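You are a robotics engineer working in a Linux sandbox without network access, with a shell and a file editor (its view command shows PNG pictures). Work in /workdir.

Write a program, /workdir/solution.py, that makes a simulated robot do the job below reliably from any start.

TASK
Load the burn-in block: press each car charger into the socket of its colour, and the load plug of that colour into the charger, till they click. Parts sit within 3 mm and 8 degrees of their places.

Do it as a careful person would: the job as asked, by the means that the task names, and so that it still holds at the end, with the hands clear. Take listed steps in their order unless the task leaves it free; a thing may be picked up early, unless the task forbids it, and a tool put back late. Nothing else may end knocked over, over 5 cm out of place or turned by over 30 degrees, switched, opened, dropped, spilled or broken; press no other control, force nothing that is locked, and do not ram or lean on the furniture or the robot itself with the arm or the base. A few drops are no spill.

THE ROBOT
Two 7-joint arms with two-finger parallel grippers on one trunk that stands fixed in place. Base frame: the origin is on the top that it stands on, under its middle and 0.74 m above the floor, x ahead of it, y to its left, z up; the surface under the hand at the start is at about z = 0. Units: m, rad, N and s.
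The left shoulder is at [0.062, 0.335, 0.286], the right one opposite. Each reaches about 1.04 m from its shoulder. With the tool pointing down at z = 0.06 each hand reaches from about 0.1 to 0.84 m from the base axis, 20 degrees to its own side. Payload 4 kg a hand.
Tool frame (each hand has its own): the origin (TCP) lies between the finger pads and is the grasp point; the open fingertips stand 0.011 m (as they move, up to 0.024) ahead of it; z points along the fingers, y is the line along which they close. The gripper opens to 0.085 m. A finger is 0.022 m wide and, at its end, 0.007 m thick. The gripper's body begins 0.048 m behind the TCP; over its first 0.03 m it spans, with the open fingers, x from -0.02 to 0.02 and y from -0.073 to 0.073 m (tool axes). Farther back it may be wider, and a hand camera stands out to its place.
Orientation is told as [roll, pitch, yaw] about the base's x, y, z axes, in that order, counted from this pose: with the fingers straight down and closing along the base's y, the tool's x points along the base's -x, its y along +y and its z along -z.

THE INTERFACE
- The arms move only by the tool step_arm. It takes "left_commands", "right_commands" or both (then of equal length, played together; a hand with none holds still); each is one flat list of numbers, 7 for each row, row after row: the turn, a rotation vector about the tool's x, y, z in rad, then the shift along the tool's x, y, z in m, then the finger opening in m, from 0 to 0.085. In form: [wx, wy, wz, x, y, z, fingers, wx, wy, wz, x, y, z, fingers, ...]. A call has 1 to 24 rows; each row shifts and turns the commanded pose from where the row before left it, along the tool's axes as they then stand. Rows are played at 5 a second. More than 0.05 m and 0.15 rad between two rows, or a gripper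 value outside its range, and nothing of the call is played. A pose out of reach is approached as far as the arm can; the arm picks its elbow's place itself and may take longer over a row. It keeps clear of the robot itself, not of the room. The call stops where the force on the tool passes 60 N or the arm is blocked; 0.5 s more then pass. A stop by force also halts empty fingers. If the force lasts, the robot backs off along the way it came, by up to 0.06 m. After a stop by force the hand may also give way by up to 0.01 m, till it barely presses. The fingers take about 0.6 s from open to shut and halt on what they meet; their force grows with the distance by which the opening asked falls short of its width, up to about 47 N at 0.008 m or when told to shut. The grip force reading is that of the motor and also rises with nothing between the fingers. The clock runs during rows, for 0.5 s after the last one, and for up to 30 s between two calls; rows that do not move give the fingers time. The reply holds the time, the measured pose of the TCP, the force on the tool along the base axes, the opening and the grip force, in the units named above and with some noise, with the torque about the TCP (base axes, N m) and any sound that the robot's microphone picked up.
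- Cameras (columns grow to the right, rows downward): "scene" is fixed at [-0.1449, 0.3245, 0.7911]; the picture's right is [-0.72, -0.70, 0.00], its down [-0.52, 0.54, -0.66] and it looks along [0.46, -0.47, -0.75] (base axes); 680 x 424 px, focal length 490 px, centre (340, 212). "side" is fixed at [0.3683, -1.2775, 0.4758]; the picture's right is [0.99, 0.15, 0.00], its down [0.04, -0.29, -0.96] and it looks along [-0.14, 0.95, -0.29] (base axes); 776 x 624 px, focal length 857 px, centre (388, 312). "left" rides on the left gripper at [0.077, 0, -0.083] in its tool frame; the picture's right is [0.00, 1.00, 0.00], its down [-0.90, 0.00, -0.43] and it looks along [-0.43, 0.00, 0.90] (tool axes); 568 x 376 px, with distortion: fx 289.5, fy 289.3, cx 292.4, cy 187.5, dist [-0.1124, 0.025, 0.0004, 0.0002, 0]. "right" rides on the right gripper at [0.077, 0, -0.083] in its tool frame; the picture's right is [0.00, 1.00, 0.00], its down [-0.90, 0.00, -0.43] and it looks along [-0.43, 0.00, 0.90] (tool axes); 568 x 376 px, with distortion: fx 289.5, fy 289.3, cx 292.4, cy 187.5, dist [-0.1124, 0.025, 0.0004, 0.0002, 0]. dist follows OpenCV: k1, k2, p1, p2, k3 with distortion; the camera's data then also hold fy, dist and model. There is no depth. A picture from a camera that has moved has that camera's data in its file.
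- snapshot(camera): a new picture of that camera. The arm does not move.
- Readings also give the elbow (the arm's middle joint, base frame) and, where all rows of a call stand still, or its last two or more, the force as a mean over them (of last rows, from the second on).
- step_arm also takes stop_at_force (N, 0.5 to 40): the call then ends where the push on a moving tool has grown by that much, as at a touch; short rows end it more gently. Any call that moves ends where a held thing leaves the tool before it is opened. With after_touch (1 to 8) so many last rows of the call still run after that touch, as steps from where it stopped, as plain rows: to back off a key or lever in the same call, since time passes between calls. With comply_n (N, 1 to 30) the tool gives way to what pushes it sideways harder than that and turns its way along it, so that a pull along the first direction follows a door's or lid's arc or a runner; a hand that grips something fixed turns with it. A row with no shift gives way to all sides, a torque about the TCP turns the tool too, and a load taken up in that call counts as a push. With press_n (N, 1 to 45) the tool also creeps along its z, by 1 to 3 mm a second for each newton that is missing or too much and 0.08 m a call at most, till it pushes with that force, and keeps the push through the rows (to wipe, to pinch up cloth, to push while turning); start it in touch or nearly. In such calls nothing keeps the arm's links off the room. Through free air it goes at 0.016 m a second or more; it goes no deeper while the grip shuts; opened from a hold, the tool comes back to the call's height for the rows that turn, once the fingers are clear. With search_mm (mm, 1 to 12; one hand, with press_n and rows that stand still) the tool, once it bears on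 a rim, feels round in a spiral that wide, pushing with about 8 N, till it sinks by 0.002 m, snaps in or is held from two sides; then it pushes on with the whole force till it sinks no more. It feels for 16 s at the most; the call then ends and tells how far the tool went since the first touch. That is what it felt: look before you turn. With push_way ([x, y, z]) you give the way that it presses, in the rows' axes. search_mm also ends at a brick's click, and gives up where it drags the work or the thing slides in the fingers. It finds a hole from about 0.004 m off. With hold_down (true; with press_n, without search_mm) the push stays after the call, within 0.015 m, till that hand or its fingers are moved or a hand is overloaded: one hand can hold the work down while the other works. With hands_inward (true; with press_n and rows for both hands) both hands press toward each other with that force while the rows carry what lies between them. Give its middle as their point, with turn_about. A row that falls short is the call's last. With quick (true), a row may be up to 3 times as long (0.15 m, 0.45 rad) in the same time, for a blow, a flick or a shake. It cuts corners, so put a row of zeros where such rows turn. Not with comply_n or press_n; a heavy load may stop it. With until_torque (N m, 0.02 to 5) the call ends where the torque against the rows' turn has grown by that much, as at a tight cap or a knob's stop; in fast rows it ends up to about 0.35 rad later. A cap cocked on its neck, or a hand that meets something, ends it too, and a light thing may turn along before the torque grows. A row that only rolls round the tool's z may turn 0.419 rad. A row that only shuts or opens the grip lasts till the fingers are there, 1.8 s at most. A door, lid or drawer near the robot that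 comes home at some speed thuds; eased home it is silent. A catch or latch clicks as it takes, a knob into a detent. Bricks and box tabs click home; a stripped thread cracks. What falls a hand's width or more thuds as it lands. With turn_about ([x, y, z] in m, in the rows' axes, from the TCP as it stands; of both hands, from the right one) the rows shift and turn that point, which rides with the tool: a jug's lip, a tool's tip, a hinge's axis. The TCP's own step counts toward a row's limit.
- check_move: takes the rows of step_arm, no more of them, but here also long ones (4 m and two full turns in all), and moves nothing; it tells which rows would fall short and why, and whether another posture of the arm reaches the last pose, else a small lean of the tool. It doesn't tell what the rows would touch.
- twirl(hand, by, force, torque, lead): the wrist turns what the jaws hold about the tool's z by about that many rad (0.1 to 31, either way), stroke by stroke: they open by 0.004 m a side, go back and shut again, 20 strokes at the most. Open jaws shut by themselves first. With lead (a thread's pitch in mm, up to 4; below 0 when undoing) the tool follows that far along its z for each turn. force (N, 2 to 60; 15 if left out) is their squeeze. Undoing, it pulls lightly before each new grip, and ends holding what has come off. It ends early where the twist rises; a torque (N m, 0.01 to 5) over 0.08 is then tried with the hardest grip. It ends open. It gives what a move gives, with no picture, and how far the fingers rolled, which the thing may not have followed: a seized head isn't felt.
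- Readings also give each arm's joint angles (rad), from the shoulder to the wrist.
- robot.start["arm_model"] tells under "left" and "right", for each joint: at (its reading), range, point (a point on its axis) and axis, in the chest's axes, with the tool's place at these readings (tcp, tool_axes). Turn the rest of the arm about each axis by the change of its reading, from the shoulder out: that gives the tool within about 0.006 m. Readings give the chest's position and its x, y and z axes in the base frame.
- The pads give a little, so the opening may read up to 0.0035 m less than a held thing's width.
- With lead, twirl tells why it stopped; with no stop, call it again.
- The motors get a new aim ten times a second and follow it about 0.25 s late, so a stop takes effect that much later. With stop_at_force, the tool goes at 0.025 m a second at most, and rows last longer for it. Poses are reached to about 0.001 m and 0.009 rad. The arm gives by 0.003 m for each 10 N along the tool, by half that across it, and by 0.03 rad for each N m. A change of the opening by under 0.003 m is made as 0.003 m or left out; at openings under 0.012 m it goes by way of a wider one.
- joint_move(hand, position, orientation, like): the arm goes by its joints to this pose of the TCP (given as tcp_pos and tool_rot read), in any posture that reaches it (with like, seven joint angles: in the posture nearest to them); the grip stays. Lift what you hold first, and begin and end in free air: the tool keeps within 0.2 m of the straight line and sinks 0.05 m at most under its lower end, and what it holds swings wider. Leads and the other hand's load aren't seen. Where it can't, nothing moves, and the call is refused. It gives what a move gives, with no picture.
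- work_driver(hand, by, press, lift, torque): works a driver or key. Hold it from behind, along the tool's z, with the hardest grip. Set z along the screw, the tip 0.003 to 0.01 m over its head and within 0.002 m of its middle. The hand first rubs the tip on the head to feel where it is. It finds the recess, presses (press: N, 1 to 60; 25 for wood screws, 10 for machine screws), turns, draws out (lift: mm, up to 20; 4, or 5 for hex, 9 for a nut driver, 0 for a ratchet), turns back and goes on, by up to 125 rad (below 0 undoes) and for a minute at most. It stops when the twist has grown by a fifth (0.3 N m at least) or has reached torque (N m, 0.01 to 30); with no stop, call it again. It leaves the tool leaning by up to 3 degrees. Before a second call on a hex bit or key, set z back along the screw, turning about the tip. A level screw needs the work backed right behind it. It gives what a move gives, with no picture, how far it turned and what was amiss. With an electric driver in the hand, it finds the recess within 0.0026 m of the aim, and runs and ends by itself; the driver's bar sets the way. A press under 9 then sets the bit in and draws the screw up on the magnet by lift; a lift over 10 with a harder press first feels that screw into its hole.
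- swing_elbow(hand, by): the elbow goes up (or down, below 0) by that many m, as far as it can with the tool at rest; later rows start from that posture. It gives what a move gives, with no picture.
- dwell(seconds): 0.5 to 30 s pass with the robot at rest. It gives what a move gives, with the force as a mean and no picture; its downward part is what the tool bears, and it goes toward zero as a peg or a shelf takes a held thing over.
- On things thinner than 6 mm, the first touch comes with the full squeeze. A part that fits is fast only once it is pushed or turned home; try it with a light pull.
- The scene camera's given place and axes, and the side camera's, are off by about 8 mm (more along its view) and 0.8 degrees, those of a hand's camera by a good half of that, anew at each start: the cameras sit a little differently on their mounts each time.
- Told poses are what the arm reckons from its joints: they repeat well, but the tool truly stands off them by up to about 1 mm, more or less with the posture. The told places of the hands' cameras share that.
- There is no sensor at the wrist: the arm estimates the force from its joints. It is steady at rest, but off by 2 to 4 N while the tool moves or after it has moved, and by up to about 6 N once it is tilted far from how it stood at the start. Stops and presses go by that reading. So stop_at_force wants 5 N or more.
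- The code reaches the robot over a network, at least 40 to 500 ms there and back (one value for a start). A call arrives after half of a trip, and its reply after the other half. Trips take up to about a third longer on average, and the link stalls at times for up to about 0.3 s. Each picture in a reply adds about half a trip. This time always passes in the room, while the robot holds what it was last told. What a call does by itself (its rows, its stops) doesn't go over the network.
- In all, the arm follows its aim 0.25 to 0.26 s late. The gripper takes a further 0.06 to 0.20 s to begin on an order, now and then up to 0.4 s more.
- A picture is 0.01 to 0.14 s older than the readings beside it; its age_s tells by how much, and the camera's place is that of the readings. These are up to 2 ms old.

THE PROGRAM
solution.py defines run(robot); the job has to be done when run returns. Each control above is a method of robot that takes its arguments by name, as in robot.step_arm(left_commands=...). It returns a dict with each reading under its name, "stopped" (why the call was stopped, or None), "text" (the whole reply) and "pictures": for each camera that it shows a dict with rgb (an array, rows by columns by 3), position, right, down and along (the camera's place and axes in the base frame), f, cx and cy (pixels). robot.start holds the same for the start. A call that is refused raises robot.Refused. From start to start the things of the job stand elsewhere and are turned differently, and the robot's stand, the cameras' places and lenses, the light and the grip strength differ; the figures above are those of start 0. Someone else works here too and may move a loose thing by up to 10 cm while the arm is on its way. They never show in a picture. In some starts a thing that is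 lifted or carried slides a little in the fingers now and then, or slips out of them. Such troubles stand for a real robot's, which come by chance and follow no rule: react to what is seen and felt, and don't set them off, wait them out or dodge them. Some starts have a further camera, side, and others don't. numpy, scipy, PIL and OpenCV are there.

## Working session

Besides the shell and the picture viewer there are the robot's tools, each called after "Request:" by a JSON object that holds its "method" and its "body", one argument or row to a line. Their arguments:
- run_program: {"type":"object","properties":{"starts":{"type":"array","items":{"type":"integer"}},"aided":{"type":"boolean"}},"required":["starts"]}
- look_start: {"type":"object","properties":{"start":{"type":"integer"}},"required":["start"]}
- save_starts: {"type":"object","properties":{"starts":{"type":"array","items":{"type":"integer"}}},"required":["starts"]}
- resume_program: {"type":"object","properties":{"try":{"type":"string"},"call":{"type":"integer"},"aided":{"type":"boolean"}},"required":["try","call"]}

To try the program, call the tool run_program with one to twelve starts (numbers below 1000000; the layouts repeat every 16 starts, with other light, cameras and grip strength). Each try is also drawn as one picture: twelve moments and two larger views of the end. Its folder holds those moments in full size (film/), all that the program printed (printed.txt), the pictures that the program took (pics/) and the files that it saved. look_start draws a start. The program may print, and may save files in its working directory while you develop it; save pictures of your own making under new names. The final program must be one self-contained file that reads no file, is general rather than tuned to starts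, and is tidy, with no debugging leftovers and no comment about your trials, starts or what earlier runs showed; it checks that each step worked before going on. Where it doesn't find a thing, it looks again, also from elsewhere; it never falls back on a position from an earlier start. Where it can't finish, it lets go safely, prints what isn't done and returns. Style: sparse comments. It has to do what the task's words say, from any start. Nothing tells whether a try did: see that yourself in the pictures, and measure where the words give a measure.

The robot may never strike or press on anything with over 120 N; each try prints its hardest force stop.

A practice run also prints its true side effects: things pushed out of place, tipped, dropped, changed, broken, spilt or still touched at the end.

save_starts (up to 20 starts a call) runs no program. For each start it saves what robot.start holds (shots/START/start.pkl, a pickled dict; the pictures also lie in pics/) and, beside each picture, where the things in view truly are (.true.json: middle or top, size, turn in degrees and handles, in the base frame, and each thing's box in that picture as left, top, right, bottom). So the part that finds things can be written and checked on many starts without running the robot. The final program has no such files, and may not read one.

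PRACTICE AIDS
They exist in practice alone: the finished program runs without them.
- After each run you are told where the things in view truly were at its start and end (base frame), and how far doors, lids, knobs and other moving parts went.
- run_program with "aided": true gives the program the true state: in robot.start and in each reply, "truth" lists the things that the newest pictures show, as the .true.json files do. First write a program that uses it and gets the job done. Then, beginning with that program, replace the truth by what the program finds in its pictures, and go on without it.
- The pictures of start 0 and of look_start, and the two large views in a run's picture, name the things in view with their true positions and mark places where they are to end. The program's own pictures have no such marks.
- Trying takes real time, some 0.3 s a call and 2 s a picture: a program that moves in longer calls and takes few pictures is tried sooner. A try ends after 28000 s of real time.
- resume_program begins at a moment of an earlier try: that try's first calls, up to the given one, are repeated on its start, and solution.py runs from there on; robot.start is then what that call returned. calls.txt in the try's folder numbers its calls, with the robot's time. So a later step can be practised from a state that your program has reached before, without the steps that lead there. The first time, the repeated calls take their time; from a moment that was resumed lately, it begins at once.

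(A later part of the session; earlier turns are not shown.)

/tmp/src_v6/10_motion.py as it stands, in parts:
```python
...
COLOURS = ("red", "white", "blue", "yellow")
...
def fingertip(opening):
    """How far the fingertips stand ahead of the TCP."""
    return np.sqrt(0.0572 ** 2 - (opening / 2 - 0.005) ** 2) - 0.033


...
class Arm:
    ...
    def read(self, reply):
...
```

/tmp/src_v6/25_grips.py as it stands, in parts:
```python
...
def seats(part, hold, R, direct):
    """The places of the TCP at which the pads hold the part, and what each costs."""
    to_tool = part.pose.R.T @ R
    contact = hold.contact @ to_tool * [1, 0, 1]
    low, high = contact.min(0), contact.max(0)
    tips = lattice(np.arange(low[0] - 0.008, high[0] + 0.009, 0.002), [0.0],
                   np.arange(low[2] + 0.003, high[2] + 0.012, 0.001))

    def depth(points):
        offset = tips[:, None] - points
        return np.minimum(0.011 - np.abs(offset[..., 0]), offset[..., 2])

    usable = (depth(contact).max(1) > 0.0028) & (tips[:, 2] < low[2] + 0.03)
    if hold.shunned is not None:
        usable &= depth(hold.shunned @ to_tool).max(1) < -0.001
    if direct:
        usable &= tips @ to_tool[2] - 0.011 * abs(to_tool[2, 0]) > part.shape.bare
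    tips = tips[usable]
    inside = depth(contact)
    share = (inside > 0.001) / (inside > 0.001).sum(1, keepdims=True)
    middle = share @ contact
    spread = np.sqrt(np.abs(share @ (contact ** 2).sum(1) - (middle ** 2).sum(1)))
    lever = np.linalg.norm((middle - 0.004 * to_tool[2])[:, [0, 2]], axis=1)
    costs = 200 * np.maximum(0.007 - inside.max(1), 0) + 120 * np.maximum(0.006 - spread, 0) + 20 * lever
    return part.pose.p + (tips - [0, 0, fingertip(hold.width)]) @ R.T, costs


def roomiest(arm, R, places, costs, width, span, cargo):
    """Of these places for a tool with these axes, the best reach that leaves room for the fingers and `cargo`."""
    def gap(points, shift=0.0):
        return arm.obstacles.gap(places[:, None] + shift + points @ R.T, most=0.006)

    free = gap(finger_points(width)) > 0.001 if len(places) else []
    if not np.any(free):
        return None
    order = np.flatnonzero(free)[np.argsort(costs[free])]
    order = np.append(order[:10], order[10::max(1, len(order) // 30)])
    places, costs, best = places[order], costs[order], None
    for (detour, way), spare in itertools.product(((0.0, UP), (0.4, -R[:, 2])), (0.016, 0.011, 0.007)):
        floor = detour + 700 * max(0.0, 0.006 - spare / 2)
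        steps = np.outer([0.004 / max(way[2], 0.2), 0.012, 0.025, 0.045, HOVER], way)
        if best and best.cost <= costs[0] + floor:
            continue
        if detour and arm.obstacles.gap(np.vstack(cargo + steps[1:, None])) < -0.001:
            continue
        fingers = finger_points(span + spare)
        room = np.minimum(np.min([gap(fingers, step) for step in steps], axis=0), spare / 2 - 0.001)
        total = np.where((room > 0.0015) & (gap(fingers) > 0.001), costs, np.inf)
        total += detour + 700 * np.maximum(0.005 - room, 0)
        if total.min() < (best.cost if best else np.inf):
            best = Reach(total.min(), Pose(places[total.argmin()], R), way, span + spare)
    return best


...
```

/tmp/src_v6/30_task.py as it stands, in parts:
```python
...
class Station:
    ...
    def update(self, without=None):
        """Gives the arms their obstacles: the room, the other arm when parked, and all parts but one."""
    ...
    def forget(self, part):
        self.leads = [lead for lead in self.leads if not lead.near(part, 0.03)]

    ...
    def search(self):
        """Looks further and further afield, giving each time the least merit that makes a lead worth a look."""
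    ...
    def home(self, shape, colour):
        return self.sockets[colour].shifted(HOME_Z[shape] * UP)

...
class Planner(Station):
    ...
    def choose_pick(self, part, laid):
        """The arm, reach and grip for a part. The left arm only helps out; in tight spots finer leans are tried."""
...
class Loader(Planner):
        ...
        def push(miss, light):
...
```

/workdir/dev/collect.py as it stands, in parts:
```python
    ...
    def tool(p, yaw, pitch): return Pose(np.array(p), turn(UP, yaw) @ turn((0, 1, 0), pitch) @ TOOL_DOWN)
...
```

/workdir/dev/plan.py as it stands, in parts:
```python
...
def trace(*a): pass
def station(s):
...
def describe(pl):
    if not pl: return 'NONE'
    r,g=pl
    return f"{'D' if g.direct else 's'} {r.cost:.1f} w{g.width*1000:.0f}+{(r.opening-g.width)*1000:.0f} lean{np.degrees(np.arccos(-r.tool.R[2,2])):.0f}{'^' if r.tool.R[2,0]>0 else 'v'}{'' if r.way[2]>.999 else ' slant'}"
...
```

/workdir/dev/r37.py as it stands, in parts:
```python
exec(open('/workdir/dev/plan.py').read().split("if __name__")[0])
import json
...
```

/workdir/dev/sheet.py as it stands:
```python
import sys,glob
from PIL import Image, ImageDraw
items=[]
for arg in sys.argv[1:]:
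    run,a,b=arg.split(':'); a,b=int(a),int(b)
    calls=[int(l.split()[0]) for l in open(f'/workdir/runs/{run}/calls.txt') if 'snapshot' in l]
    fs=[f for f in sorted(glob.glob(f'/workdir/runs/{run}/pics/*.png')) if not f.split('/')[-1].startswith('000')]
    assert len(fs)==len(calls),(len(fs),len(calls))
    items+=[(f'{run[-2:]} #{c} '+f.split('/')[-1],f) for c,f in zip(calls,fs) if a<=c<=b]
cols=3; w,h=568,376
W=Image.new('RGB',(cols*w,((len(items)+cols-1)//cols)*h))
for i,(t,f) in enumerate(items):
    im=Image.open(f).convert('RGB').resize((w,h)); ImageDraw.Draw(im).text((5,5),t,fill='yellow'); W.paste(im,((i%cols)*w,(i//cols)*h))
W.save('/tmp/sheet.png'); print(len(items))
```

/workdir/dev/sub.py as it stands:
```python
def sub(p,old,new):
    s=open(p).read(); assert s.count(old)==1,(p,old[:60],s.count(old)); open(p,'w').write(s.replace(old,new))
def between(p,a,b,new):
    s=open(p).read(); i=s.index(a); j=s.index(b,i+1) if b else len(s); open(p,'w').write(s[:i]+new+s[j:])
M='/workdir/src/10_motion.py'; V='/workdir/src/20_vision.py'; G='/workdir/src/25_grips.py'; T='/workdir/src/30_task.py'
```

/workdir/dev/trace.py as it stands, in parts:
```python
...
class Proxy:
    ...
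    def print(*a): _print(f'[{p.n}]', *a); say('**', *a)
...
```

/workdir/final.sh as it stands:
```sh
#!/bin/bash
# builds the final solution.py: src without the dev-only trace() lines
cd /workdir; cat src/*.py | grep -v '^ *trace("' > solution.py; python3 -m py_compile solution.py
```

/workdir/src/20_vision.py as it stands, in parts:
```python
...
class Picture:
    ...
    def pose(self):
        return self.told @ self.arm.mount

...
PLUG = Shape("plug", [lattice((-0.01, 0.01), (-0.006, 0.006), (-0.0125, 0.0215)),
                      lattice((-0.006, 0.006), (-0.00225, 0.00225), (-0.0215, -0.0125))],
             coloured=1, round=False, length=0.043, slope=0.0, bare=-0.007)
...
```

```bash
cd /workdir && sed -n 38,57p runs/029_start40/trace.txt | cut -c1-200; for r in runs/0*_start8 runs/0*_start24 runs/024_start40; do echo == $r; grep -i "red plug" $r/trace.txt $r/printed.txt 2>/dev/null | cut -c1-200 | head -12; done; cat dev/trace.py | head -80
```

```text
[197 t429] dropped (0.4,-0.6,-0.3)
[203 t438] slot 0.97 (0.0,0.0,102.9) -84.5deg
[213 t457] turned 0.69 -1.0deg
[221 t470] pressed True 16.6:5 15.6:11 14.3:16 10.9:16 7.7:16 5.7:16 2.5:17 -0.2:19 side [-0. -1.]
[227 t479] slot 0.95 (0.2,0.5,85.8) 0.5deg
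[231 t487] study red plug n1 m0.84 flat sure (242.6,-317.4,18.1) true load plug(0.4,-1.6,-0.1) tilt 90
[231 t487] plan right D 3.4 w20+16 lean53^ slant tool-in-part (0.0,19.2,36.0)
[235 t506] check m0.83 moved 0.8
[244 t527] hover red plug w20.0 err (3.5,0.2,-0.4) tilt 7 yaw 90.0
[245 t531] above red plug w20.0 err (3.9,-0.5,-0.6) tilt 8 yaw 90.0
[250 t538] pressed False 10.7:-0 9.4:3 9.1:10 8.8:20 8.7:20 side [-2. -2.]
[252 t540] above red plug w20.0 err (4.3,-0.7,0.1) tilt 10 yaw 90.0
[257 t547] pressed False 11.0:1 8.8:2 8.7:10 8.4:16 8.1:22 side [-6. -3.]
[259 t549] above red plug w20.0 err (6.1,-0.3,0.5) tilt 13 yaw 90.0
[264 t556] pressed False 10.9:1 8.2:3 8.0:10 7.8:18 7.6:20 side [-5. -3.]
[266 t558] above red plug w20.0 err (6.8,-0.8,1.4) tilt 15 yaw 90.0
[273 t568] pressed False 10.8:1 8.0:1 7.5:8 6.9:13 5.9:21 4.5:26 2.6:29 side [-14.  -5.]
[279 t578] plug m0.10 (-0.0,0.0,1.5) slot 0.93
[281 t580] plug m0.21 (-0.2,-0.1,-23.8) slot 0.96
** Retrying the red plug: it is not in its place
== runs/011_start8
== runs/019_start8
runs/019_start8/trace.txt:[227 t381] study red plug n1 m0.88 flat sure (241.5,-319.2,17.1) true load plug(1.5,0.2,0.9) tilt 90
runs/019_start8/trace.txt:[239 t410] hover red plug w20.0 err (-0.4,0.2,-0.1) tilt 0 yaw 89.0
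runs/019_start8/trace.txt:[240 t413] above red plug w20.0 err (-2.1,0.3,-2.9) tilt 4 yaw 90.0
runs/019_start8/trace.txt:[248 t420] above red plug w20.0 err (-2.7,-0.3,-2.9) tilt 5 yaw 90.0
runs/019_start8/trace.txt:[257 t429] above red plug w20.0 err (-2.2,0.2,-2.8) tilt 5 yaw 89.0
== runs/021_start24
runs/021_start24/trace.txt:[225 t398] study red plug n1 m0.83 flat sure (243.9,-319.0,18.0) true load plug(-0.9,0.0,0.0) tilt 90
runs/021_start24/trace.txt:** Retrying the red plug: the grip missed
runs/021_start24/trace.txt:[243 t431] study red plug n1 m0.00 flat ? (245.2,-319.8,18.0) None
runs/021_start24/trace.txt:[245 t434] study red plug n2 m0.00 flat sure (243.3,-320.9,18.0) None
runs/021_start24/trace.txt:[247 t436] study red plug n1 m0.90 flat ? (225.5,-379.8,18.0) true load plug(-1.5,-0.2,0.0) tilt 90
runs/021_start24/trace.txt:[249 t440] study red plug n2 m0.78 flat sure (225.2,-380.0,18.0) true load plug(-1.2,0.0,0.0) tilt 90
runs/021_start24/trace.txt:[260 t465] hover red plug w19.9 err (0.1,-0.9,-0.0) tilt 0 yaw -90.0
runs/021_start24/trace.txt:[261 t468] above red plug w19.9 err (-0.3,-0.4,0.6) tilt 0 yaw -90.0
runs/021_start24/printed.txt:[235] Retrying the red plug: the grip missed
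== runs/024_start40
runs/024_start40/printed.txt:Retrying the red plug: it slipped in the fingers


# ---- dev only
import pickle, time, traceback
LOG = []
class Proxy:
    def __init__(s, robot):
        s._r = robot; s.start = robot.start; s.Refused = robot.Refused; s.n = 0; s.truth = robot.start.get('truth'); s.time = 0
    def __getattr__(s, name):
        def call(**kw):
            try: r = getattr(s._r, name)(**kw)
            except s.Refused as e:
                LOG.append(dict(n=s.n, call=name, args=kw, refused=str(e))); say(f'[{s.n}] refused {name}', str(e)[:40]); raise
            s.n += 1; s.time = r.get('time', s.time)
            if r.get('truth') is not None: s.truth = r['truth']
            LOG.append(dict(n=s.n, call=name, args=kw, reply={k: v for k, v in r.items() if k != 'arm_model'}))
            if r.get('stopped') and not kw.get('stop_at_force'): print(f'[{s.n}] STOP', name, r['stopped'][:150])
            if r.get('heard') and 'snap' not in str(r['heard']): print(f'[{s.n}] heard', r['heard'])
            return r
        return call
def true_part(st, p, name=None):
    T = [t for t in (st.robot.truth or []) if t['name'] in ('car charger', 'load plug') and (name is None or name in t['name'])]
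    t = min(T, key=lambda t: np.linalg.norm(np.array(t['centre']) - p), default=None)
    return t if t and np.linalg.norm(np.array(t['centre']) - p) < 0.04 else None
def mm(v): return '(' + ','.join(f'{1000*x:.1f}' for x in np.ravel(v)) + ')'
VERBOSE = 1
SHOTS = ('gripped', 'hover', 'turned')
def say(*a): LINES.append(' '.join(map(str, a)))
LINES = []
def trace(tag, st, data):
    r, arm = st.robot, st.arm
    shot = None
    if tag in SHOTS:
        shot = r._r.snapshot(camera=arm.name); r.n += 1
        if shot.get('truth') is not None: r.truth = shot['truth']
    LOG.append(dict(n=r.n, tag=tag, shot=shot, pose=(arm.pose.p, arm.pose.R), aim=(arm.aim.p, arm.aim.R), force=arm.force, width=arm.width,
                    mount=(arm.mount.p, arm.mount.R), block=st.block and (st.block.p, st.block.R),
                    held=st.held and (st.held.shape.name, st.held.colour, st.held.grip.tool.p, st.held.grip.tool.R, st.held.grip.width), arm=arm.name))
    head = f'[{r.n} t{r.time:.0f}] {tag}'
    if tag == 'prepared': say(head, mm(st.block.p), len(st.leads))
    elif tag in ('hover', 'above') and st.held:
        pose = arm.pose @ st.held.grip.tool.inv(); t = true_part(st, pose.p, st.held.shape.name)
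        say(head, st.held.colour, st.held.shape.name, f'w{arm.width*1000:.1f}', t and ('err ' + mm(np.array(t['centre']) - pose.p) + f" tilt {t['tilt']} yaw {t['yaw']}"))
    elif tag == 'dropped': say(head, mm(arm.pose.p - data.p))
    elif tag == 'press': CURVE.append(f'{(arm.pose.p[2]-data)*1000:.1f}:{arm.force[2]:.0f}')
    elif tag == 'pressed': say(head, data, ' '.join(CURVE), 'side', np.round(arm.force[:2])); CURVE.clear()
    elif tag == 'slot':
        slot, score, top = data
        say(head, f'{score:.2f}', mm(slot.p - top), f'{np.degrees(wrap(angle_about(UP, st.block.R[:, 1], slot.R[:, 0]), np.pi)):.1f}deg')
    elif tag == 'study':
        part, n = data; t = true_part(st, part.pose.p)
        say(head, part.colour, part.shape.name, f'n{n} m{part.merit:.2f}', 'flat' if part.flat else f'free{np.degrees(np.arcsin(part.pose.R[2,2])):.0f}', 'sure' if part.sure else '?', mm(part.pose.p), t and ('true ' + t['name'] + mm(np.array(t['centre']) - part.pose.p) + f" tilt {t['tilt']}"))
    elif tag == 'plan':
        part, a, rc, g = data
        say(head, a.name, f"{'D' if g.direct else 's'} {rc.cost:.1f} w{g.width*1000:.0f}+{(rc.opening-g.width)*1000:.0f} lean{np.degrees(np.arccos(-rc.tool.R[2,2])):.0f}{'^' if rc.tool.R[2,0]>0 else 'v'}{'' if rc.way[2]>.999 else ' slant'}", 'tool-in-part', mm(g.tool.p))
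    elif tag == 'check': say(head, f'm{data[0]:.2f} moved {data[1]*1000:.1f}')
    elif tag == 'plug': say(head, f'm{data[1]:.2f}', mm(data[0].p - data[2].p), f'slot {data[3]:.2f}')
    elif tag == 'pivot': say(head, f'{data[0]:.2f} {data[1]:.2f} {np.degrees(data[2]):.0f}')
    elif tag == 'turned': say(head, f'{data[0]:.2f} {np.degrees(data[1]):.1f}deg')
    elif tag not in ('turned', 'gripped'): say(head, data if data is not None else '')
CURVE = []
_run = run
def run(robot):
    p = Proxy(robot)
    global print
    _print = print
    def print(*a): _print(f'[{p.n}]', *a); say('**', *a)
    try: _run(p)
    except Exception: print(traceback.format_exc()[-900:])
    print(f'end t={p.time:.0f}')
    open('trace.txt', 'w').write('\n'.join(LINES) + '\n')
    pickle.dump(dict(start={k: v for k, v in robot.start.items() if k != 'pictures'}, log=LOG), open('log.pkl', 'wb'))
```

```bash
cd /workdir && OMP_NUM_THREADS=1 python3 dev/sheet.py 030_start104:229:234 030_start104:309:314
```

```text
6
```

View /tmp/sheet.png

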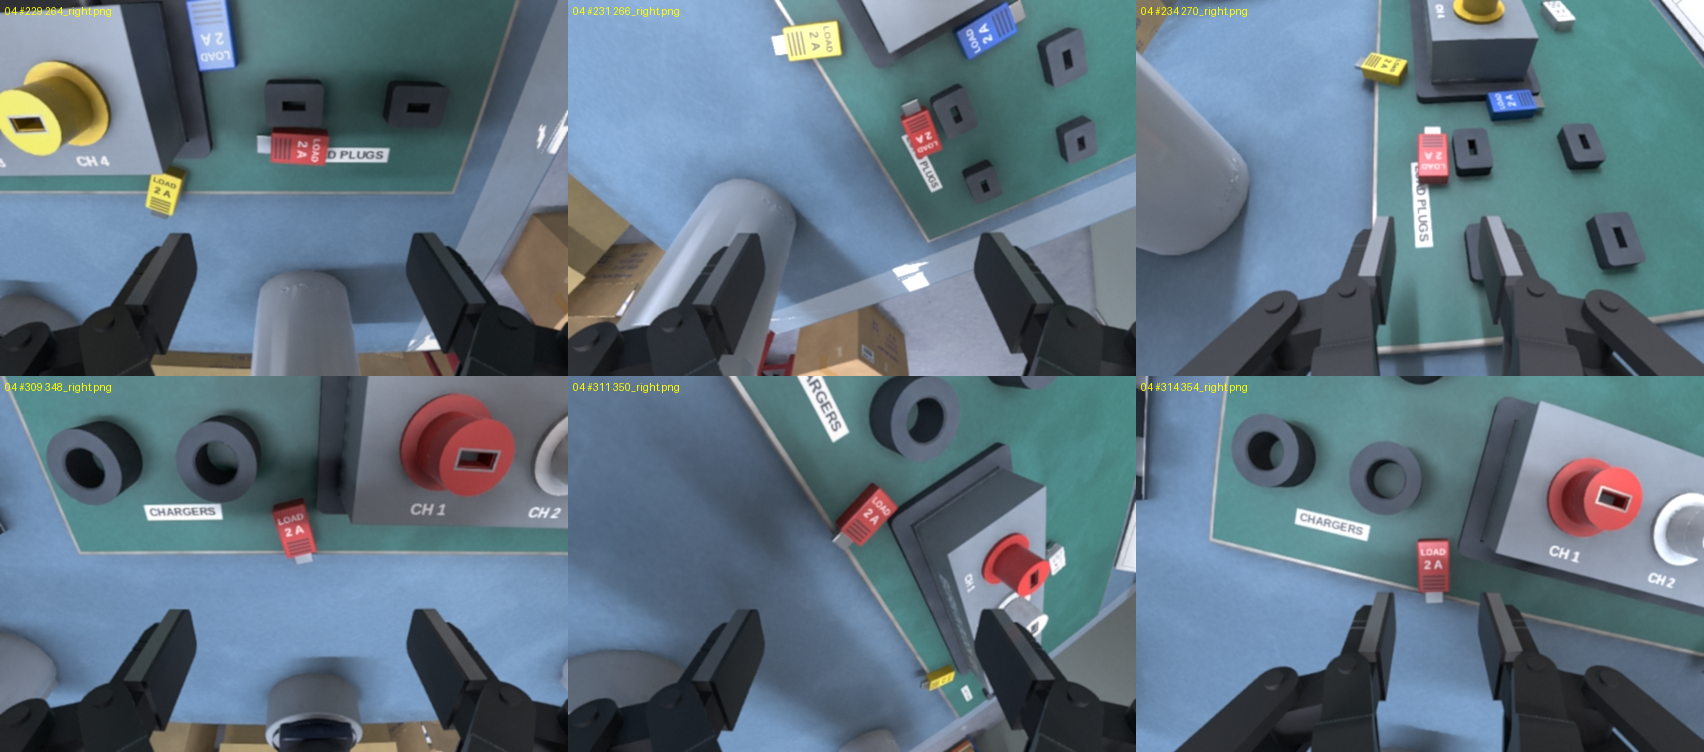

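```bash
cd /workdir && cat > dev/gripstat.py <<'E'
exec(open('/workdir/dev/lib.py').read())
import re
rows=[]
for f in sorted(glob.glob('/workdir/runs/0[12]*/trace.txt')):
    run=f.split('/')[-2]
    if run[:3] in ('014','015','016','017'): continue
    L=open(f).read().splitlines(); shape=None
    for i,l in enumerate(L):
        m=re.search(r'study (\w+) (\w+)',l)
        if m: colour,shape=m.groups()
        m=re.search(r'plan (\w+) (D|s) ([\d.]+) w(\d+)\+(\d+) lean(\d+)(.)( slant)? tool-in-part \((.*)\)',l)
        if m:
            nxt=[]
            for k in L[i+1:]:
                if ' plan ' in k or ' study ' in k: break
                nxt.append(k)
            t='\n'.join(nxt)
            tilt=re.search(r'hover .* tilt (\d+)',t); why=re.search(r'\*\* Retrying the \w+ \w+: (.{0,45})',t)
            rows.append((shape,m.group(2),float(m.group(3)),int(m.group(4)),int(m.group(6)),m.group(9),tilt and int(tilt.group(1)),t.count(' above '),why and why.group(1),run,colour))
for shape in ('plug','charger'):
    for kind in 'Ds':
        R=[r for r in rows if r[0]==shape and r[1]==kind]
        print(shape,kind,len(R))
        for lo,hi in ((0,1.5),(1.5,2),(2,2.5),(2.5,3),(3,3.5),(3.5,4.5),(4.5,99)):
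            S=[r for r in R if lo<=r[2]<hi]
            if S: print(f'   {lo}-{hi}: n={len(S)} tilt>3: {sum((r[6] or 0)>3 for r in S)} pushes>1: {sum(r[7]>1 for r in S)}',dict(collections.Counter(r[8] for r in S if r[8])))
for r in rows:
    if r[1]=='D' and r[2]>=2.3: print(r)
E
OMP_NUM_THREADS=1 python3 dev/gripstat.py; cat dev/plan.py
```

```text
plug D 222
   0-1.5: n=139 tilt>3: 0 pushes>1: 25 {'it is no longer where it was': 2, 'it is not in its place': 1, 'the grip missed': 4, 'it slipped in the fingers': 9, 'test': 1, 'it was not found': 1, 'stopped (right hand): the held thing left the': 2}
   1.5-2: n=66 tilt>3: 0 pushes>1: 8 {'it is not in its place': 1, 'test': 2, 'it slipped in the fingers': 4}
   2-2.5: n=5 tilt>3: 0 pushes>1: 1 {}
   2.5-3: n=5 tilt>3: 0 pushes>1: 0 {'the grip missed': 1, 'it slipped in the fingers': 1}
   3-3.5: n=6 tilt>3: 1 pushes>1: 2 {'it slipped in the fingers': 1, 'it is not in its place': 1}
   3.5-4.5: n=1 tilt>3: 0 pushes>1: 0 {'the grip missed': 1}
plug s 162
   2-2.5: n=37 tilt>3: 0 pushes>1: 0 {'no grip on it suits': 1, 'the grip missed': 4}
   2.5-3: n=44 tilt>3: 0 pushes>1: 0 {'the grip missed': 3, 'no grip on it suits': 2, 'stopped (right hand): the held thing left the': 2}
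   3-3.5: n=34 tilt>3: 0 pushes>1: 0 {'it is no longer where it was': 2, 'it slipped in the fingers': 1}
   3.5-4.5: n=41 tilt>3: 0 pushes>1: 0 {'the grip missed': 2, 'there is no free place to lay it': 4, 'it is no longer where it was': 6}
   4.5-99: n=6 tilt>3: 0 pushes>1: 0 {'the grip missed': 1}
charger D 218
   0-1.5: n=132 tilt>3: 6 pushes>1: 0 {'it slipped in the fingers': 12, 'stopped (right hand): the held thing left the': 1, 'test': 1, 'it did not enter its socket': 1, 'the grip missed': 1, 'it is not in its place': 1}
   1.5-2: n=66 tilt>3: 5 pushes>1: 0 {'it is not in its place': 1, 'it slipped in the fingers': 6, "its socket can't be reached from above": 1, 'it did not enter its socket': 2}
   2-2.5: n=10 tilt>3: 1 pushes>1: 0 {'it slipped in the fingers': 1}
   2.5-3: n=4 tilt>3: 0 pushes>1: 0 {}
   3-3.5: n=3 tilt>3: 0 pushes>1: 0 {}
   3.5-4.5: n=3 tilt>3: 0 pushes>1: 0 {'it did not turn with the fingers': 1}
charger s 90
   2-2.5: n=6 tilt>3: 0 pushes>1: 0 {'no grip on it suits': 1}
   2.5-3: n=28 tilt>3: 0 pushes>1: 0 {}
   3-3.5: n=25 tilt>3: 0 pushes>1: 0 {}
   3.5-4.5: n=28 tilt>3: 0 pushes>1: 0 {'it slipped in the fingers': 2, 'stopped (right hand): the held thing left the': 1}
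   4.5-99: n=3 tilt>3: 0 pushes>1: 0 {}
('charger', 'D', 2.3, 26, 27, '2.5,14.3,35.1', 0, 0, None, '018_start0', 'blue')
('charger', 'D', 3.8, 26, 25, '0.0,13.9,46.2', 1, 0, None, '019_start10', 'white')
('charger', 'D', 3.0, 26, 27, '-3.7,21.2,23.0', 1, 0, None, '019_start11', 'white')
('charger', 'D', 2.9, 26, 27, '3.7,21.2,23.0', 2, 0, None, '019_start12', 'blue')
('charger', 'D', 2.3, 26, 32, '-3.9,10.8,26.4', 0, 0, None, '019_start8', 'blue')
('plug', 'D', 3.2, 20, 53, '-0.0,19.2,36.0', 0, 3, None, '019_start8', 'red')
('plug', 'D', 3.1, 20, 25, '-0.0,23.9,27.3', 2, 1, None, '020_start13', 'red')
('plug', 'D', 3.6, 20, 53, '0.0,22.2,30.0', None, 0, 'the grip missed', '020_start19', 'white')
('plug', 'D', 3.4, 20, 25, '0.0,22.6,13.5', 0, 1, None, '020_start19', 'yellow')
('plug', 'D', 3.1, 20, 53, '0.0,20.2,34.0', 1, 1, None, '020_start20', 'red')
('charger', 'D', 2.6, 26, 37, '3.2,18.1,31.7', 2, 0, None, '021_start16', 'blue')
('charger', 'D', 2.4, 26, 32, '-7.8,9.6,26.9', 0, 0, None, '021_start24', 'blue')
('plug', 'D', 2.9, 20, 45, '0.0,23.3,31.9', None, 0, 'the grip missed', '021_start24', 'red')
('charger', 'D', 3.5, 26, 25, '0.0,13.9,46.2', 1, 0, 'it did not turn with the fingers', '021_start26', 'white')
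('charger', 'D', 3.0, 26, 27, '-3.7,21.2,23.0', 1, 0, None, '021_start27', 'white')
('charger', 'D', 2.9, 26, 27, '3.7,21.2,23.0', 1, 0, None, '021_start28', 'blue')
('plug', 'D', 2.8, 20, 25, '0.0,23.9,29.6', 0, 1, None, '021_start29', 'red')
('charger', 'D', 2.4, 26, 27, '2.5,14.5,32.9', 0, 0, None, '022_start0', 'blue')
('plug', 'D', 2.4, 20, 36, '0.0,21.2,27.1', 1, 1, None, '022_start0', 'red')
('charger', 'D', 3.6, 26, 25, '0.0,13.9,46.2', 1, 0, None, '022_start10', 'white')
('plug', 'D', 2.9, 20, 25, '0.0,21.4,35.0', 3, 0, 'it slipped in the fingers', '022_start3', 'white')
('plug', 'D', 3.3, 20, 25, '0.0,22.6,13.5', 1, 0, 'it slipped in the fingers', '022_start3', 'yellow')
('charger', 'D', 2.9, 26, 40, '6.7,18.5,30.3', 1, 0, None, '023_start1', 'blue')
('charger', 'D', 3.0, 26, 27, '-3.7,21.2,23.0', 0, 0, None, '029_start1003', 'white')
('charger', 'D', 2.3, 26, 27, '3.3,18.7,21.5', 0, 0, None, '029_start1028', 'yellow')
('plug', 'D', 2.9, 20, 45, '-0.0,23.3,31.9', 1, 1, None, '029_start1028', 'red')
('charger', 'D', 2.3, 26, 32, '-3.9,10.8,26.4', 4, 0, None, '029_start40', 'blue')
('plug', 'D', 3.4, 20, 53, '0.0,19.2,36.0', 7, 4, 'it is not in its place', '029_start40', 'red')
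('plug', 'D', 2.8, 20, 25, '0.0,26.5,24.1', 2, 1, None, '029_start61', 'red')
exec(open('/workdir/dev/lib.py').read())
import time
class R: pass
def trace(*a): pass
def station(s):
    cache=f'/tmp/station{s}.pkl'
    if not os.path.exists(cache):
        L,P,sc=setup(s); parts=[]
        for i in range(12,28,2):
            c=np.array(L[i]['tag']['centre'])
            S=[x for p in P[i:i+2] for col in COLOURS for x in sightings(p,col,sc) if np.linalg.norm(x.pose.p[:2]-c[:2])<0.025]
            e=max((examine(P[i:i+2],g,sc) for g in best_apart(S,True)),key=lambda x:x.merit)
            parts.append((e.shape.name,e.colour,e.pose.p,e.pose.R,e.merit,e.flat,e.sure,L[i]['tag']))
        pickle.dump((sc.block.p,sc.block.R,parts),open(cache,'wb'))
    bp,bR,raw=pickle.load(open(cache,'rb')); b=Pose(bp,bR); parts=[]
    for n,c,p,Rm,m,f,su,t in raw:
        e=Sighting(CHARGER if n=='charger' else PLUG,c,Pose(p,Rm),m,f,su); e.truth=t; parts.append(e)
    r=R(); r.start=pickle.load(open(f'/workdir/shots/{s}/start.pkl','rb'))
    st=Loader(r); stand=stand_solids()+[st.right.pedestal(),st.left.pedestal()]
    for a in (st.left,st.right):
        a.obstacles=Obstacles(unseen_solids()); a.parked=a.posture(tool_at(*PARKED[a.name]))[1]
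    st.left.q=st.left.parked; st.left.pose=tool_at(*PARKED['left'])
    st.block=b; st.scenery=Scenery(b,room_solids(b)+stand)
    st.sockets={c:b@Pose(np.array([0,y,0]),turn(UP,np.pi/2)) for c,y in OFF.items()}
    for a,o in ((st.right,st.left),(st.left,st.right)): st.fixed[a]=fixture_solids(b)+room_solids(b)+stand+o.solids(o.parked)
    st.leads=parts
    return st,parts
def describe(pl):
    if not pl: return 'NONE'
    r,g=pl
    return f"{'D' if g.direct else 's'} {r.cost:.1f} w{g.width*1000:.0f}+{(r.opening-g.width)*1000:.0f} lean{np.degrees(np.arccos(-r.tool.R[2,2])):.0f}{'^' if r.tool.R[2,0]>0 else 'v'}{'' if r.way[2]>.999 else ' slant'}"
if __name__=='__main__':
  for s in map(int,sys.argv[1:]):
    st,parts=station(s); out=[]
    for part in sorted(parts,key=lambda p:(p.shape is PLUG,COLOURS.index(p.colour))):
        t0=time.time(); st.update(without=part); pl=st.plan_pick(st.right,part); t1=time.time()
        txt=describe(pl); st.arm=st.right
        h=st.plan_pick(st.left,part,pl[0].cost-2 if pl else np.inf)
        if h: txt+=' LEFT '+describe(h); pl=h; st.arm=st.left
        if pl:
            st.forget(part); st.update(); r,g=pl
            if not g.direct:
                st.arm.q=r.joints; st.arm.pose=r.hover; st.held=Held(part.shape,part.colour,g)
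                try: st.plan_lay()
                except Setback as e: txt+=' NOLAY'
            st.seated[part.shape,part.colour]=st.home(part.shape,part.colour)
        out.append(f"{part.colour[0]}{part.shape.name[0]} {txt} [{time.time()-t0:.0f}s]")
    print(s,'|'.join(out),flush=True)
```

```bash
cd /workdir && cat > /tmp/alt.py <<'E'
exec(open('/workdir/dev/plan.py').read().split("if __name__")[0])
from multiprocessing import Pool
old_seats=seats
def job(s):
    global seats
    res=[]
    for k in (1.0,2.0):
        def seats(part,hold,R,direct,k=k):
            p,c=old_seats(part,hold,R,direct); return p,c*(k if direct and part.shape is PLUG else 1)
        st,parts=station(s); out=[]
        for part in sorted(parts,key=lambda p:(p.shape is PLUG,COLOURS.index(p.colour))):
            if part.shape is PLUG:
                st.update(without=part)
                arm,r,g=st.choose_pick(part,False)
                out.append(f"{part.colour[0]} {arm.name[0]} {describe((r,g))} {np.round(g.tool.p*1000).astype(int).tolist()}")
            st.forget(part); st.seated[part.shape,part.colour]=st.home(part.shape,part.colour)
        res.append(out)
    return s,res
with Pool(2) as pool:
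    for s,(a,b) in pool.imap(job,range(16)):
        for x,y in zip(a,b):
            if x!=y and (float(x.split()[3])>1.9 or x.split()[2]!=y.split()[2]): print(s,x,' -> ',y,flush=True)
E
OMP_NUM_THREADS=1 timeout 570 python3 /tmp/alt.py
```

```text
3 w r D 3.5 w20+11 lean25v [0, 21, 35]  ->  w r s 3.6 w43+16 lean0v [-1, 17, 0]
3 y r D 3.6 w20+7 lean25^ [0, 23, 14]  ->  y r s 3.8 w20+11 lean25^ [0, 21, 6]
4 r r D 2.9 w20+16 lean53^ slant [0, 20, 34]  ->  r r s 3.9 w43+16 lean12v [1, 19, 0]
8 r r D 3.2 w20+16 lean53^ slant [0, 19, 36]  ->  r r s 4.2 w43+16 lean12v [1, 20, 0]
```

```bash
cd /workdir && python3 - <<'E'
exec(open('/workdir/dev/sub.py').read())
sub(G,'''    return part.pose.p + (tips - [0, 0, fingertip(hold.width)]) @ R.T, costs
''','''    if direct and part.shape is PLUG:
        # A plug that is pinched by a corner swivels under the push.
        costs += 2 * np.maximum(costs - 0.6, 0)
    return part.pose.p + (tips - [0, 0, fingertip(hold.width)]) @ R.T, costs
''')
E
cat > /tmp/alt.py <<'E'
exec(open('/workdir/dev/plan.py').read().split("if __name__")[0])
from multiprocessing import Pool
new_seats=seats
exec(open('/tmp/src_v6/25_grips.py').read().split('def seats')[1].split('def roomiest')[0].join(['def old_seats','']))
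def job(s):
    global seats
    res=[]
    for seats in (old_seats,new_seats):
        st,parts=station(s); out=[]
        for part in sorted(parts,key=lambda p:(p.shape is PLUG,COLOURS.index(p.colour))):
            if part.shape is PLUG:
                st.update(without=part)
                arm,r,g=st.choose_pick(part,False)
                out.append(f"{part.colour[0]} {arm.name[0]} {describe((r,g))} {np.round(g.tool.p*1000).astype(int).tolist()}")
            st.forget(part); st.seated[part.shape,part.colour]=st.home(part.shape,part.colour)
        res.append(out)
    return s,res
with Pool(2) as pool:
    for s,(a,b) in pool.imap(job,range(16)):
        for x,y in zip(a,b):
            if x!=y: print(s,x,' -> ',y,flush=True)
E
OMP_NUM_THREADS=1 timeout 570 python3 /tmp/alt.py
```

```text
3 w r D 3.5 w20+11 lean25v [0, 21, 35]  ->  w r s 3.6 w43+16 lean0v [-1, 17, 0]
4 r r D 2.9 w20+16 lean53^ slant [0, 20, 34]  ->  r r s 3.9 w43+16 lean12v [1, 19, 0]
8 r r D 3.2 w20+16 lean53^ slant [0, 19, 36]  ->  r r s 4.2 w43+16 lean12v [1, 20, 0]
9 b r D 1.8 w20+16 lean45v [0, 20, 29]  ->  b r D 2.1 w20+11 lean36v [0, 21, 27]
9 y r D 1.9 w20+16 lean36^ [0, 24, 17]  ->  y r D 2.0 w20+11 lean25^ [0, 23, 14]
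```

```bash
cd /workdir && rm -rf /tmp/src_v7; cp -r src /tmp/src_v7; ./final.sh; cp solution.py /tmp/final_v7.py; awk 'length>120' solution.py; diff /tmp/final_v6.py solution.py
```

```text
1034a1035,1037
>     if direct and part.shape is PLUG:
>         # A plug that is pinched by a corner swivels under the push.
>         costs += 2 * np.maximum(costs - 0.6, 0)
```

Request:
{"method": "run_program", "body": {
  "starts": [112,113,114,115,116,117,120,121,125,131,132,136],
  "aided": false
}}

```text
start 112: the program ran to its end; ended at 875 s after 445 calls; force stops 0; side effects: none; picture: runs/031_start112/film.png
truly, at the start (base frame, m): car charger middle [0.381, -0.156, 0.024], turned 23.0 degrees; load plug middle [0.166, -0.316, 0.018], turned -118.0 degrees; car charger middle [0.088, 0.065, 0.012], turned -26.0 degrees; load plug middle [0.36, -0.262, 0.018], turned 162.0 degrees; car charger middle [0.161, -0.238, 0.024], turned -142.0 degrees; load plug middle [0.27, -0.456, 0.013], turned -26.0 degrees; car charger middle [0.316, 0.16, 0.024], turned -170.0 degrees; load plug middle [0.181, -0.426, 0.018], turned 106.0 degrees; burn-in leaflet middle [0.591, -0.123, 0.133], turned -91.0 degrees; burn-in pallet middle [0.31, -0.13, 0.019], turned -90.0 degrees; burn-in block middle [0.235, -0.13, 0.038], turned -90.0 degrees; orange-sealed box middle [0.372, 0.333, 0.067], turned -90.0 degrees
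truly, at the end (base frame, m): car charger middle [0.235, -0.04, 0.055], turned 90.0 degrees; load plug middle [0.235, -0.04, 0.098], turned -90.0 degrees; car charger middle [0.235, -0.1, 0.055], turned 90.0 degrees; load plug middle [0.235, -0.1, 0.098], turned -90.0 degrees; car charger middle [0.235, -0.16, 0.055], turned -89.0 degrees; load plug middle [0.236, -0.16, 0.098], turned -90.0 degrees; car charger middle [0.235, -0.22, 0.055], turned 91.0 degrees; load plug middle [0.236, -0.22, 0.098], turned -89.0 degrees; export carton left bottom flap middle [0.2, 0.765, 0.008], turned to 0.0 degrees (shut 90.0, open 0.0); export carton back bottom flap middle [0.196, 0.585, 0.011], turned to 0.0 degrees (shut 90.0, open 0.0); export carton left wall middle [0.31, 0.765, 0.008], turned to 2.0 degrees (shut 90.0, open 0.0); export carton back wall middle [0.31, 0.585, 0.011], turned to 178.0 degrees (shut 90.0, open 0.0); export carton left top flap middle [0.42, 0.765, 0.008], turned to 0.0 degrees (shut 90.0, open 0.0); red tape gun middle [0.318, 0.967, 0.029], turned 5.0 degrees; export carton back top flap middle [0.424, 0.585, 0.011], turned to 0.0 degrees (shut 90.0, open 0.0); export carton right top flap middle [0.42, 0.555, 0.004], turned to -0.0 degrees (shut 90.0, open 0.0)
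truly, parts that move: export carton right top flap turns from 90 (shut) to 0 (open) degrees: -0 at the start, -0 to -0 on the way, -0 at the end; export carton back top flap turns from 90 (shut) to 0 (open) degrees: 0 at the start, 0 to 0 on the way, 0 at the end; export carton right wall turns from 90 (shut) to 0 (open) degrees: 2 at the start, 2 to 2 on the way, 2 at the end; export carton left top flap turns from 90 (shut) to 0 (open) degrees: 0 at the start, 0 to 0 on the way, 0 at the end; export carton back wall turns from 90 (shut) to 0 (open) degrees: 178 at the start, 178 to 178 on the way, 178 at the end; export carton left wall turns from 90 (shut) to 0 (open) degrees: 2 at the start, 2 to 2 on the way, 2 at the end; export carton left bottom flap turns from 90 (shut) to 0 (open) degrees: 0 at the start, 0 to 0 on the way, 0 at the end; export carton back bottom flap turns from 90 (shut) to 0 (open) degrees: 0 at the start, 0 to 0 on the way, 0 at the end
Retrying the red charger: it slipped in the fingers
Retrying the blue plug: it slipped in the fingers

start 113: the program ran to its end; ended at 776 s after 403 calls; force stops 0; side effects: none; picture: runs/031_start113/film.png
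truly, at the start (base frame, m): car charger middle [0.41, -0.339, 0.024], turned -3.0 degrees; load plug middle [0.219, -0.51, 0.018], turned -39.0 degrees; car charger middle [0.23, -0.071, 0.024], turned -116.0 degrees; load plug middle [0.354, -0.28, 0.018], turned -9.0 degrees; car charger middle [0.172, 0.02, 0.012], turned -126.0 degrees; load plug middle [0.439, -0.472, 0.018], turned 97.0 degrees; car charger middle [0.308, 0.045, 0.024], turned -164.0 degrees; load plug middle [0.184, -0.436, 0.011], turned -74.0 degrees; burn-in block middle [0.285, -0.23, 0.038], turned -90.0 degrees; burn-in pallet middle [0.36, -0.23, 0.019], turned -90.0 degrees; orange-sealed box middle [0.422, 0.233, 0.067], turned -90.0 degrees; burn-in leaflet middle [0.642, -0.225, 0.133], turned -89.0 degrees; blue-sealed box middle [0.364, 0.235, 0.067], turned -90.0 degrees; red-sealed box middle [0.306, 0.233, 0.067], turned -90.0 degrees; green-sealed box middle [0.248, 0.235, 0.067], turned -90.0 degrees
truly, at the end (base frame, m): car charger middle [0.285, -0.14, 0.055], turned -90.0 degrees; load plug middle [0.285, -0.14, 0.098], turned -90.0 degrees; car charger middle [0.285, -0.2, 0.055], turned 90.0 degrees; load plug middle [0.285, -0.2, 0.098], turned -91.0 degrees; car charger middle [0.285, -0.26, 0.055], turned -90.0 degrees; load plug middle [0.285, -0.26, 0.098], turned -90.0 degrees; car charger middle [0.285, -0.32, 0.055], turned -88.0 degrees; load plug middle [0.286, -0.32, 0.098], turned -89.0 degrees; export carton left bottom flap middle [0.25, 0.665, 0.008], turned to 0.0 degrees (shut 90.0, open 0.0); export carton left wall middle [0.36, 0.665, 0.008], turned to 2.0 degrees (shut 90.0, open 0.0); export carton back bottom flap middle [0.246,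 0.485, 0.011], turned to 0.0 degrees (shut 90.0, open 0.0); red tape gun middle [0.368, 0.867, 0.029], turned 5.0 degrees; export carton back wall middle [0.36, 0.485, 0.011], turned to 178.0 degrees (shut 90.0, open 0.0); export carton left top flap middle [0.47, 0.665, 0.008], turned to 0.0 degrees (shut 90.0, open 0.0); export carton right wall middle [0.36, 0.455, 0.004], turned to 2.0 degrees (shut 90.0, open 0.0)
truly, parts that move: export carton left wall turns from 90 (shut) to 0 (open) degrees: 2 at the start, 2 to 2 on the way, 2 at the end; export carton left top flap turns from 90 (shut) to 0 (open) degrees: 0 at the start, 0 to 0 on the way, 0 at the end; export carton left bottom flap turns from 90 (shut) to 0 (open) degrees: 0 at the start, 0 to 0 on the way, 0 at the end; export carton back wall turns from 90 (shut) to 0 (open) degrees: 178 at the start, 178 to 178 on the way, 178 at the end; export carton back top flap turns from 90 (shut) to 0 (open) degrees: 0 at the start, 0 to 0 on the way, 0 at the end; export carton right wall turns from 90 (shut) to 0 (open) degrees: 2 at the start, 2 to 2 on the way, 2 at the end; export carton back bottom flap turns from 90 (shut) to 0 (open) degrees: 0 at the start, 0 to 0 on the way, 0 at the end

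start 114: the program ran to its end; ended at 782 s after 425 calls; force stops 0; side effects: none; picture: runs/031_start114/film.png
truly, at the start (base frame, m): car charger middle [0.413, 0.013, 0.024], turned -13.0 degrees; load plug middle [0.239, -0.451, 0.014], turned -17.0 degrees; car charger middle [0.119, -0.176, 0.012], turned -160.0 degrees; load plug middle [0.415, -0.102, 0.018], turned 102.0 degrees; car charger middle [0.189, -0.189, 0.019], turned -173.0 degrees; load plug middle [0.379, -0.426, 0.018], turned 178.0 degrees; car charger middle [0.325, 0.164, 0.024], turned -78.0 degrees; load plug middle [0.21, -0.388, 0.018], turned -60.0 degrees; orange-sealed box middle [0.422, 0.333, 0.067], turned -90.0 degrees; blue-sealed box middle [0.364, 0.335, 0.067], turned -90.0 degrees; red-sealed box middle [0.306, 0.333, 0.067], turned -90.0 degrees; burn-in leaflet middle [0.635, -0.13, 0.133], turned -90.0 degrees; burn-in block middle [0.285, -0.13, 0.038], turned -90.0 degrees; burn-in pallet middle [0.36, -0.13, 0.019], turned -90.0 degrees; ribbed foam stand middle [0.335, 0.335, 0.017], turned -90.0 degrees; green-sealed box middle [0.248, 0.335, 0.067], turned -90.0 degrees
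truly, at the end (base frame, m): car charger middle [0.285, -0.04, 0.055], turned 90.0 degrees; load plug middle [0.285, -0.04, 0.098], turned -90.0 degrees; car charger middle [0.285, -0.1, 0.055], turned 90.0 degrees; load plug middle [0.285, -0.1, 0.098], turned -90.0 degrees; car charger middle [0.285, -0.16, 0.055], turned 90.0 degrees; load plug middle [0.285, -0.16, 0.098], turned -90.0 degrees; car charger middle [0.285, -0.22, 0.055], turned -90.0 degrees; load plug middle [0.285, -0.22, 0.098], turned -90.0 degrees; export carton left bottom flap middle [0.25, 0.765, 0.008], turned to 0.0 degrees (shut 90.0, open 0.0); export carton back bottom flap middle [0.246, 0.585, 0.011], turned to 0.0 degrees (shut 90.0, open 0.0); export carton left wall middle [0.36, 0.765, 0.008], turned to 2.0 degrees (shut 90.0, open 0.0); export carton back wall middle [0.36, 0.585, 0.011], turned to 178.0 degrees (shut 90.0, open 0.0); export carton right wall middle [0.36, 0.555, 0.004], turned to 2.0 degrees (shut 90.0, open 0.0); export carton left top flap middle [0.47, 0.765, 0.008], turned to 0.0 degrees (shut 90.0, open 0.0); red tape gun middle [0.368, 0.967, 0.029], turned 5.0 degrees
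truly, parts that move: export carton right top flap turns from 90 (shut) to 0 (open) degrees: -0 at the start, -0 to -0 on the way, -0 at the end; export carton back top flap turns from 90 (shut) to 0 (open) degrees: 0 at the start, 0 to 0 on the way, 0 at the end; export carton right wall turns from 90 (shut) to 0 (open) degrees: 2 at the start, 2 to 2 on the way, 2 at the end; export carton back wall turns from 90 (shut) to 0 (open) degrees: 178 at the start, 178 to 178 on the way, 178 at the end; export carton left bottom flap turns from 90 (shut) to 0 (open) degrees: 0 at the start, 0 to 0 on the way, 0 at the end; export carton back bottom flap turns from 90 (shut) to 0 (open) degrees: 0 at the start, 0 to 0 on the way, 0 at the end; export carton left wall turns from 90 (shut) to 0 (open) degrees: 2 at the start, 2 to 2 on the way, 2 at the end; export carton left top flap turns from 90 (shut) to 0 (open) degrees: 0 at the start, 0 to 0 on the way, 0 at the end
Retrying the blue plug: the grip missed

start 115: the program ran to its end; ended at 932 s after 485 calls; force stops 0; side effects: none; picture: runs/031_start115/film.png
truly, at the start (base frame, m): car charger middle [0.331, -0.183, 0.024], turned -120.0 degrees; load plug middle [0.144, -0.464, 0.015], turned -32.0 degrees; car charger middle [0.167, -0.025, 0.024], turned -105.0 degrees; load plug middle [0.303, -0.351, 0.018], turned -21.0 degrees; car charger middle [0.048, -0.128, 0.012], turned 157.0 degrees; load plug middle [0.261, -0.507, 0.018], turned -43.0 degrees; car charger middle [0.354, 0.003, 0.024], turned -66.0 degrees; load plug middle [0.12, -0.226, 0.006], turned 144.0 degrees; burn-in leaflet middle [0.596, -0.21, 0.133], turned -89.0 degrees; burn-in block middle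 [0.235, -0.23, 0.038], turned -90.0 degrees; burn-in pallet middle [0.31, -0.23, 0.019], turned -90.0 degrees; orange-sealed box middle [0.372, 0.233, 0.067], turned -90.0 degrees; blue-sealed box middle [0.314, 0.235, 0.067], turned -90.0 degrees
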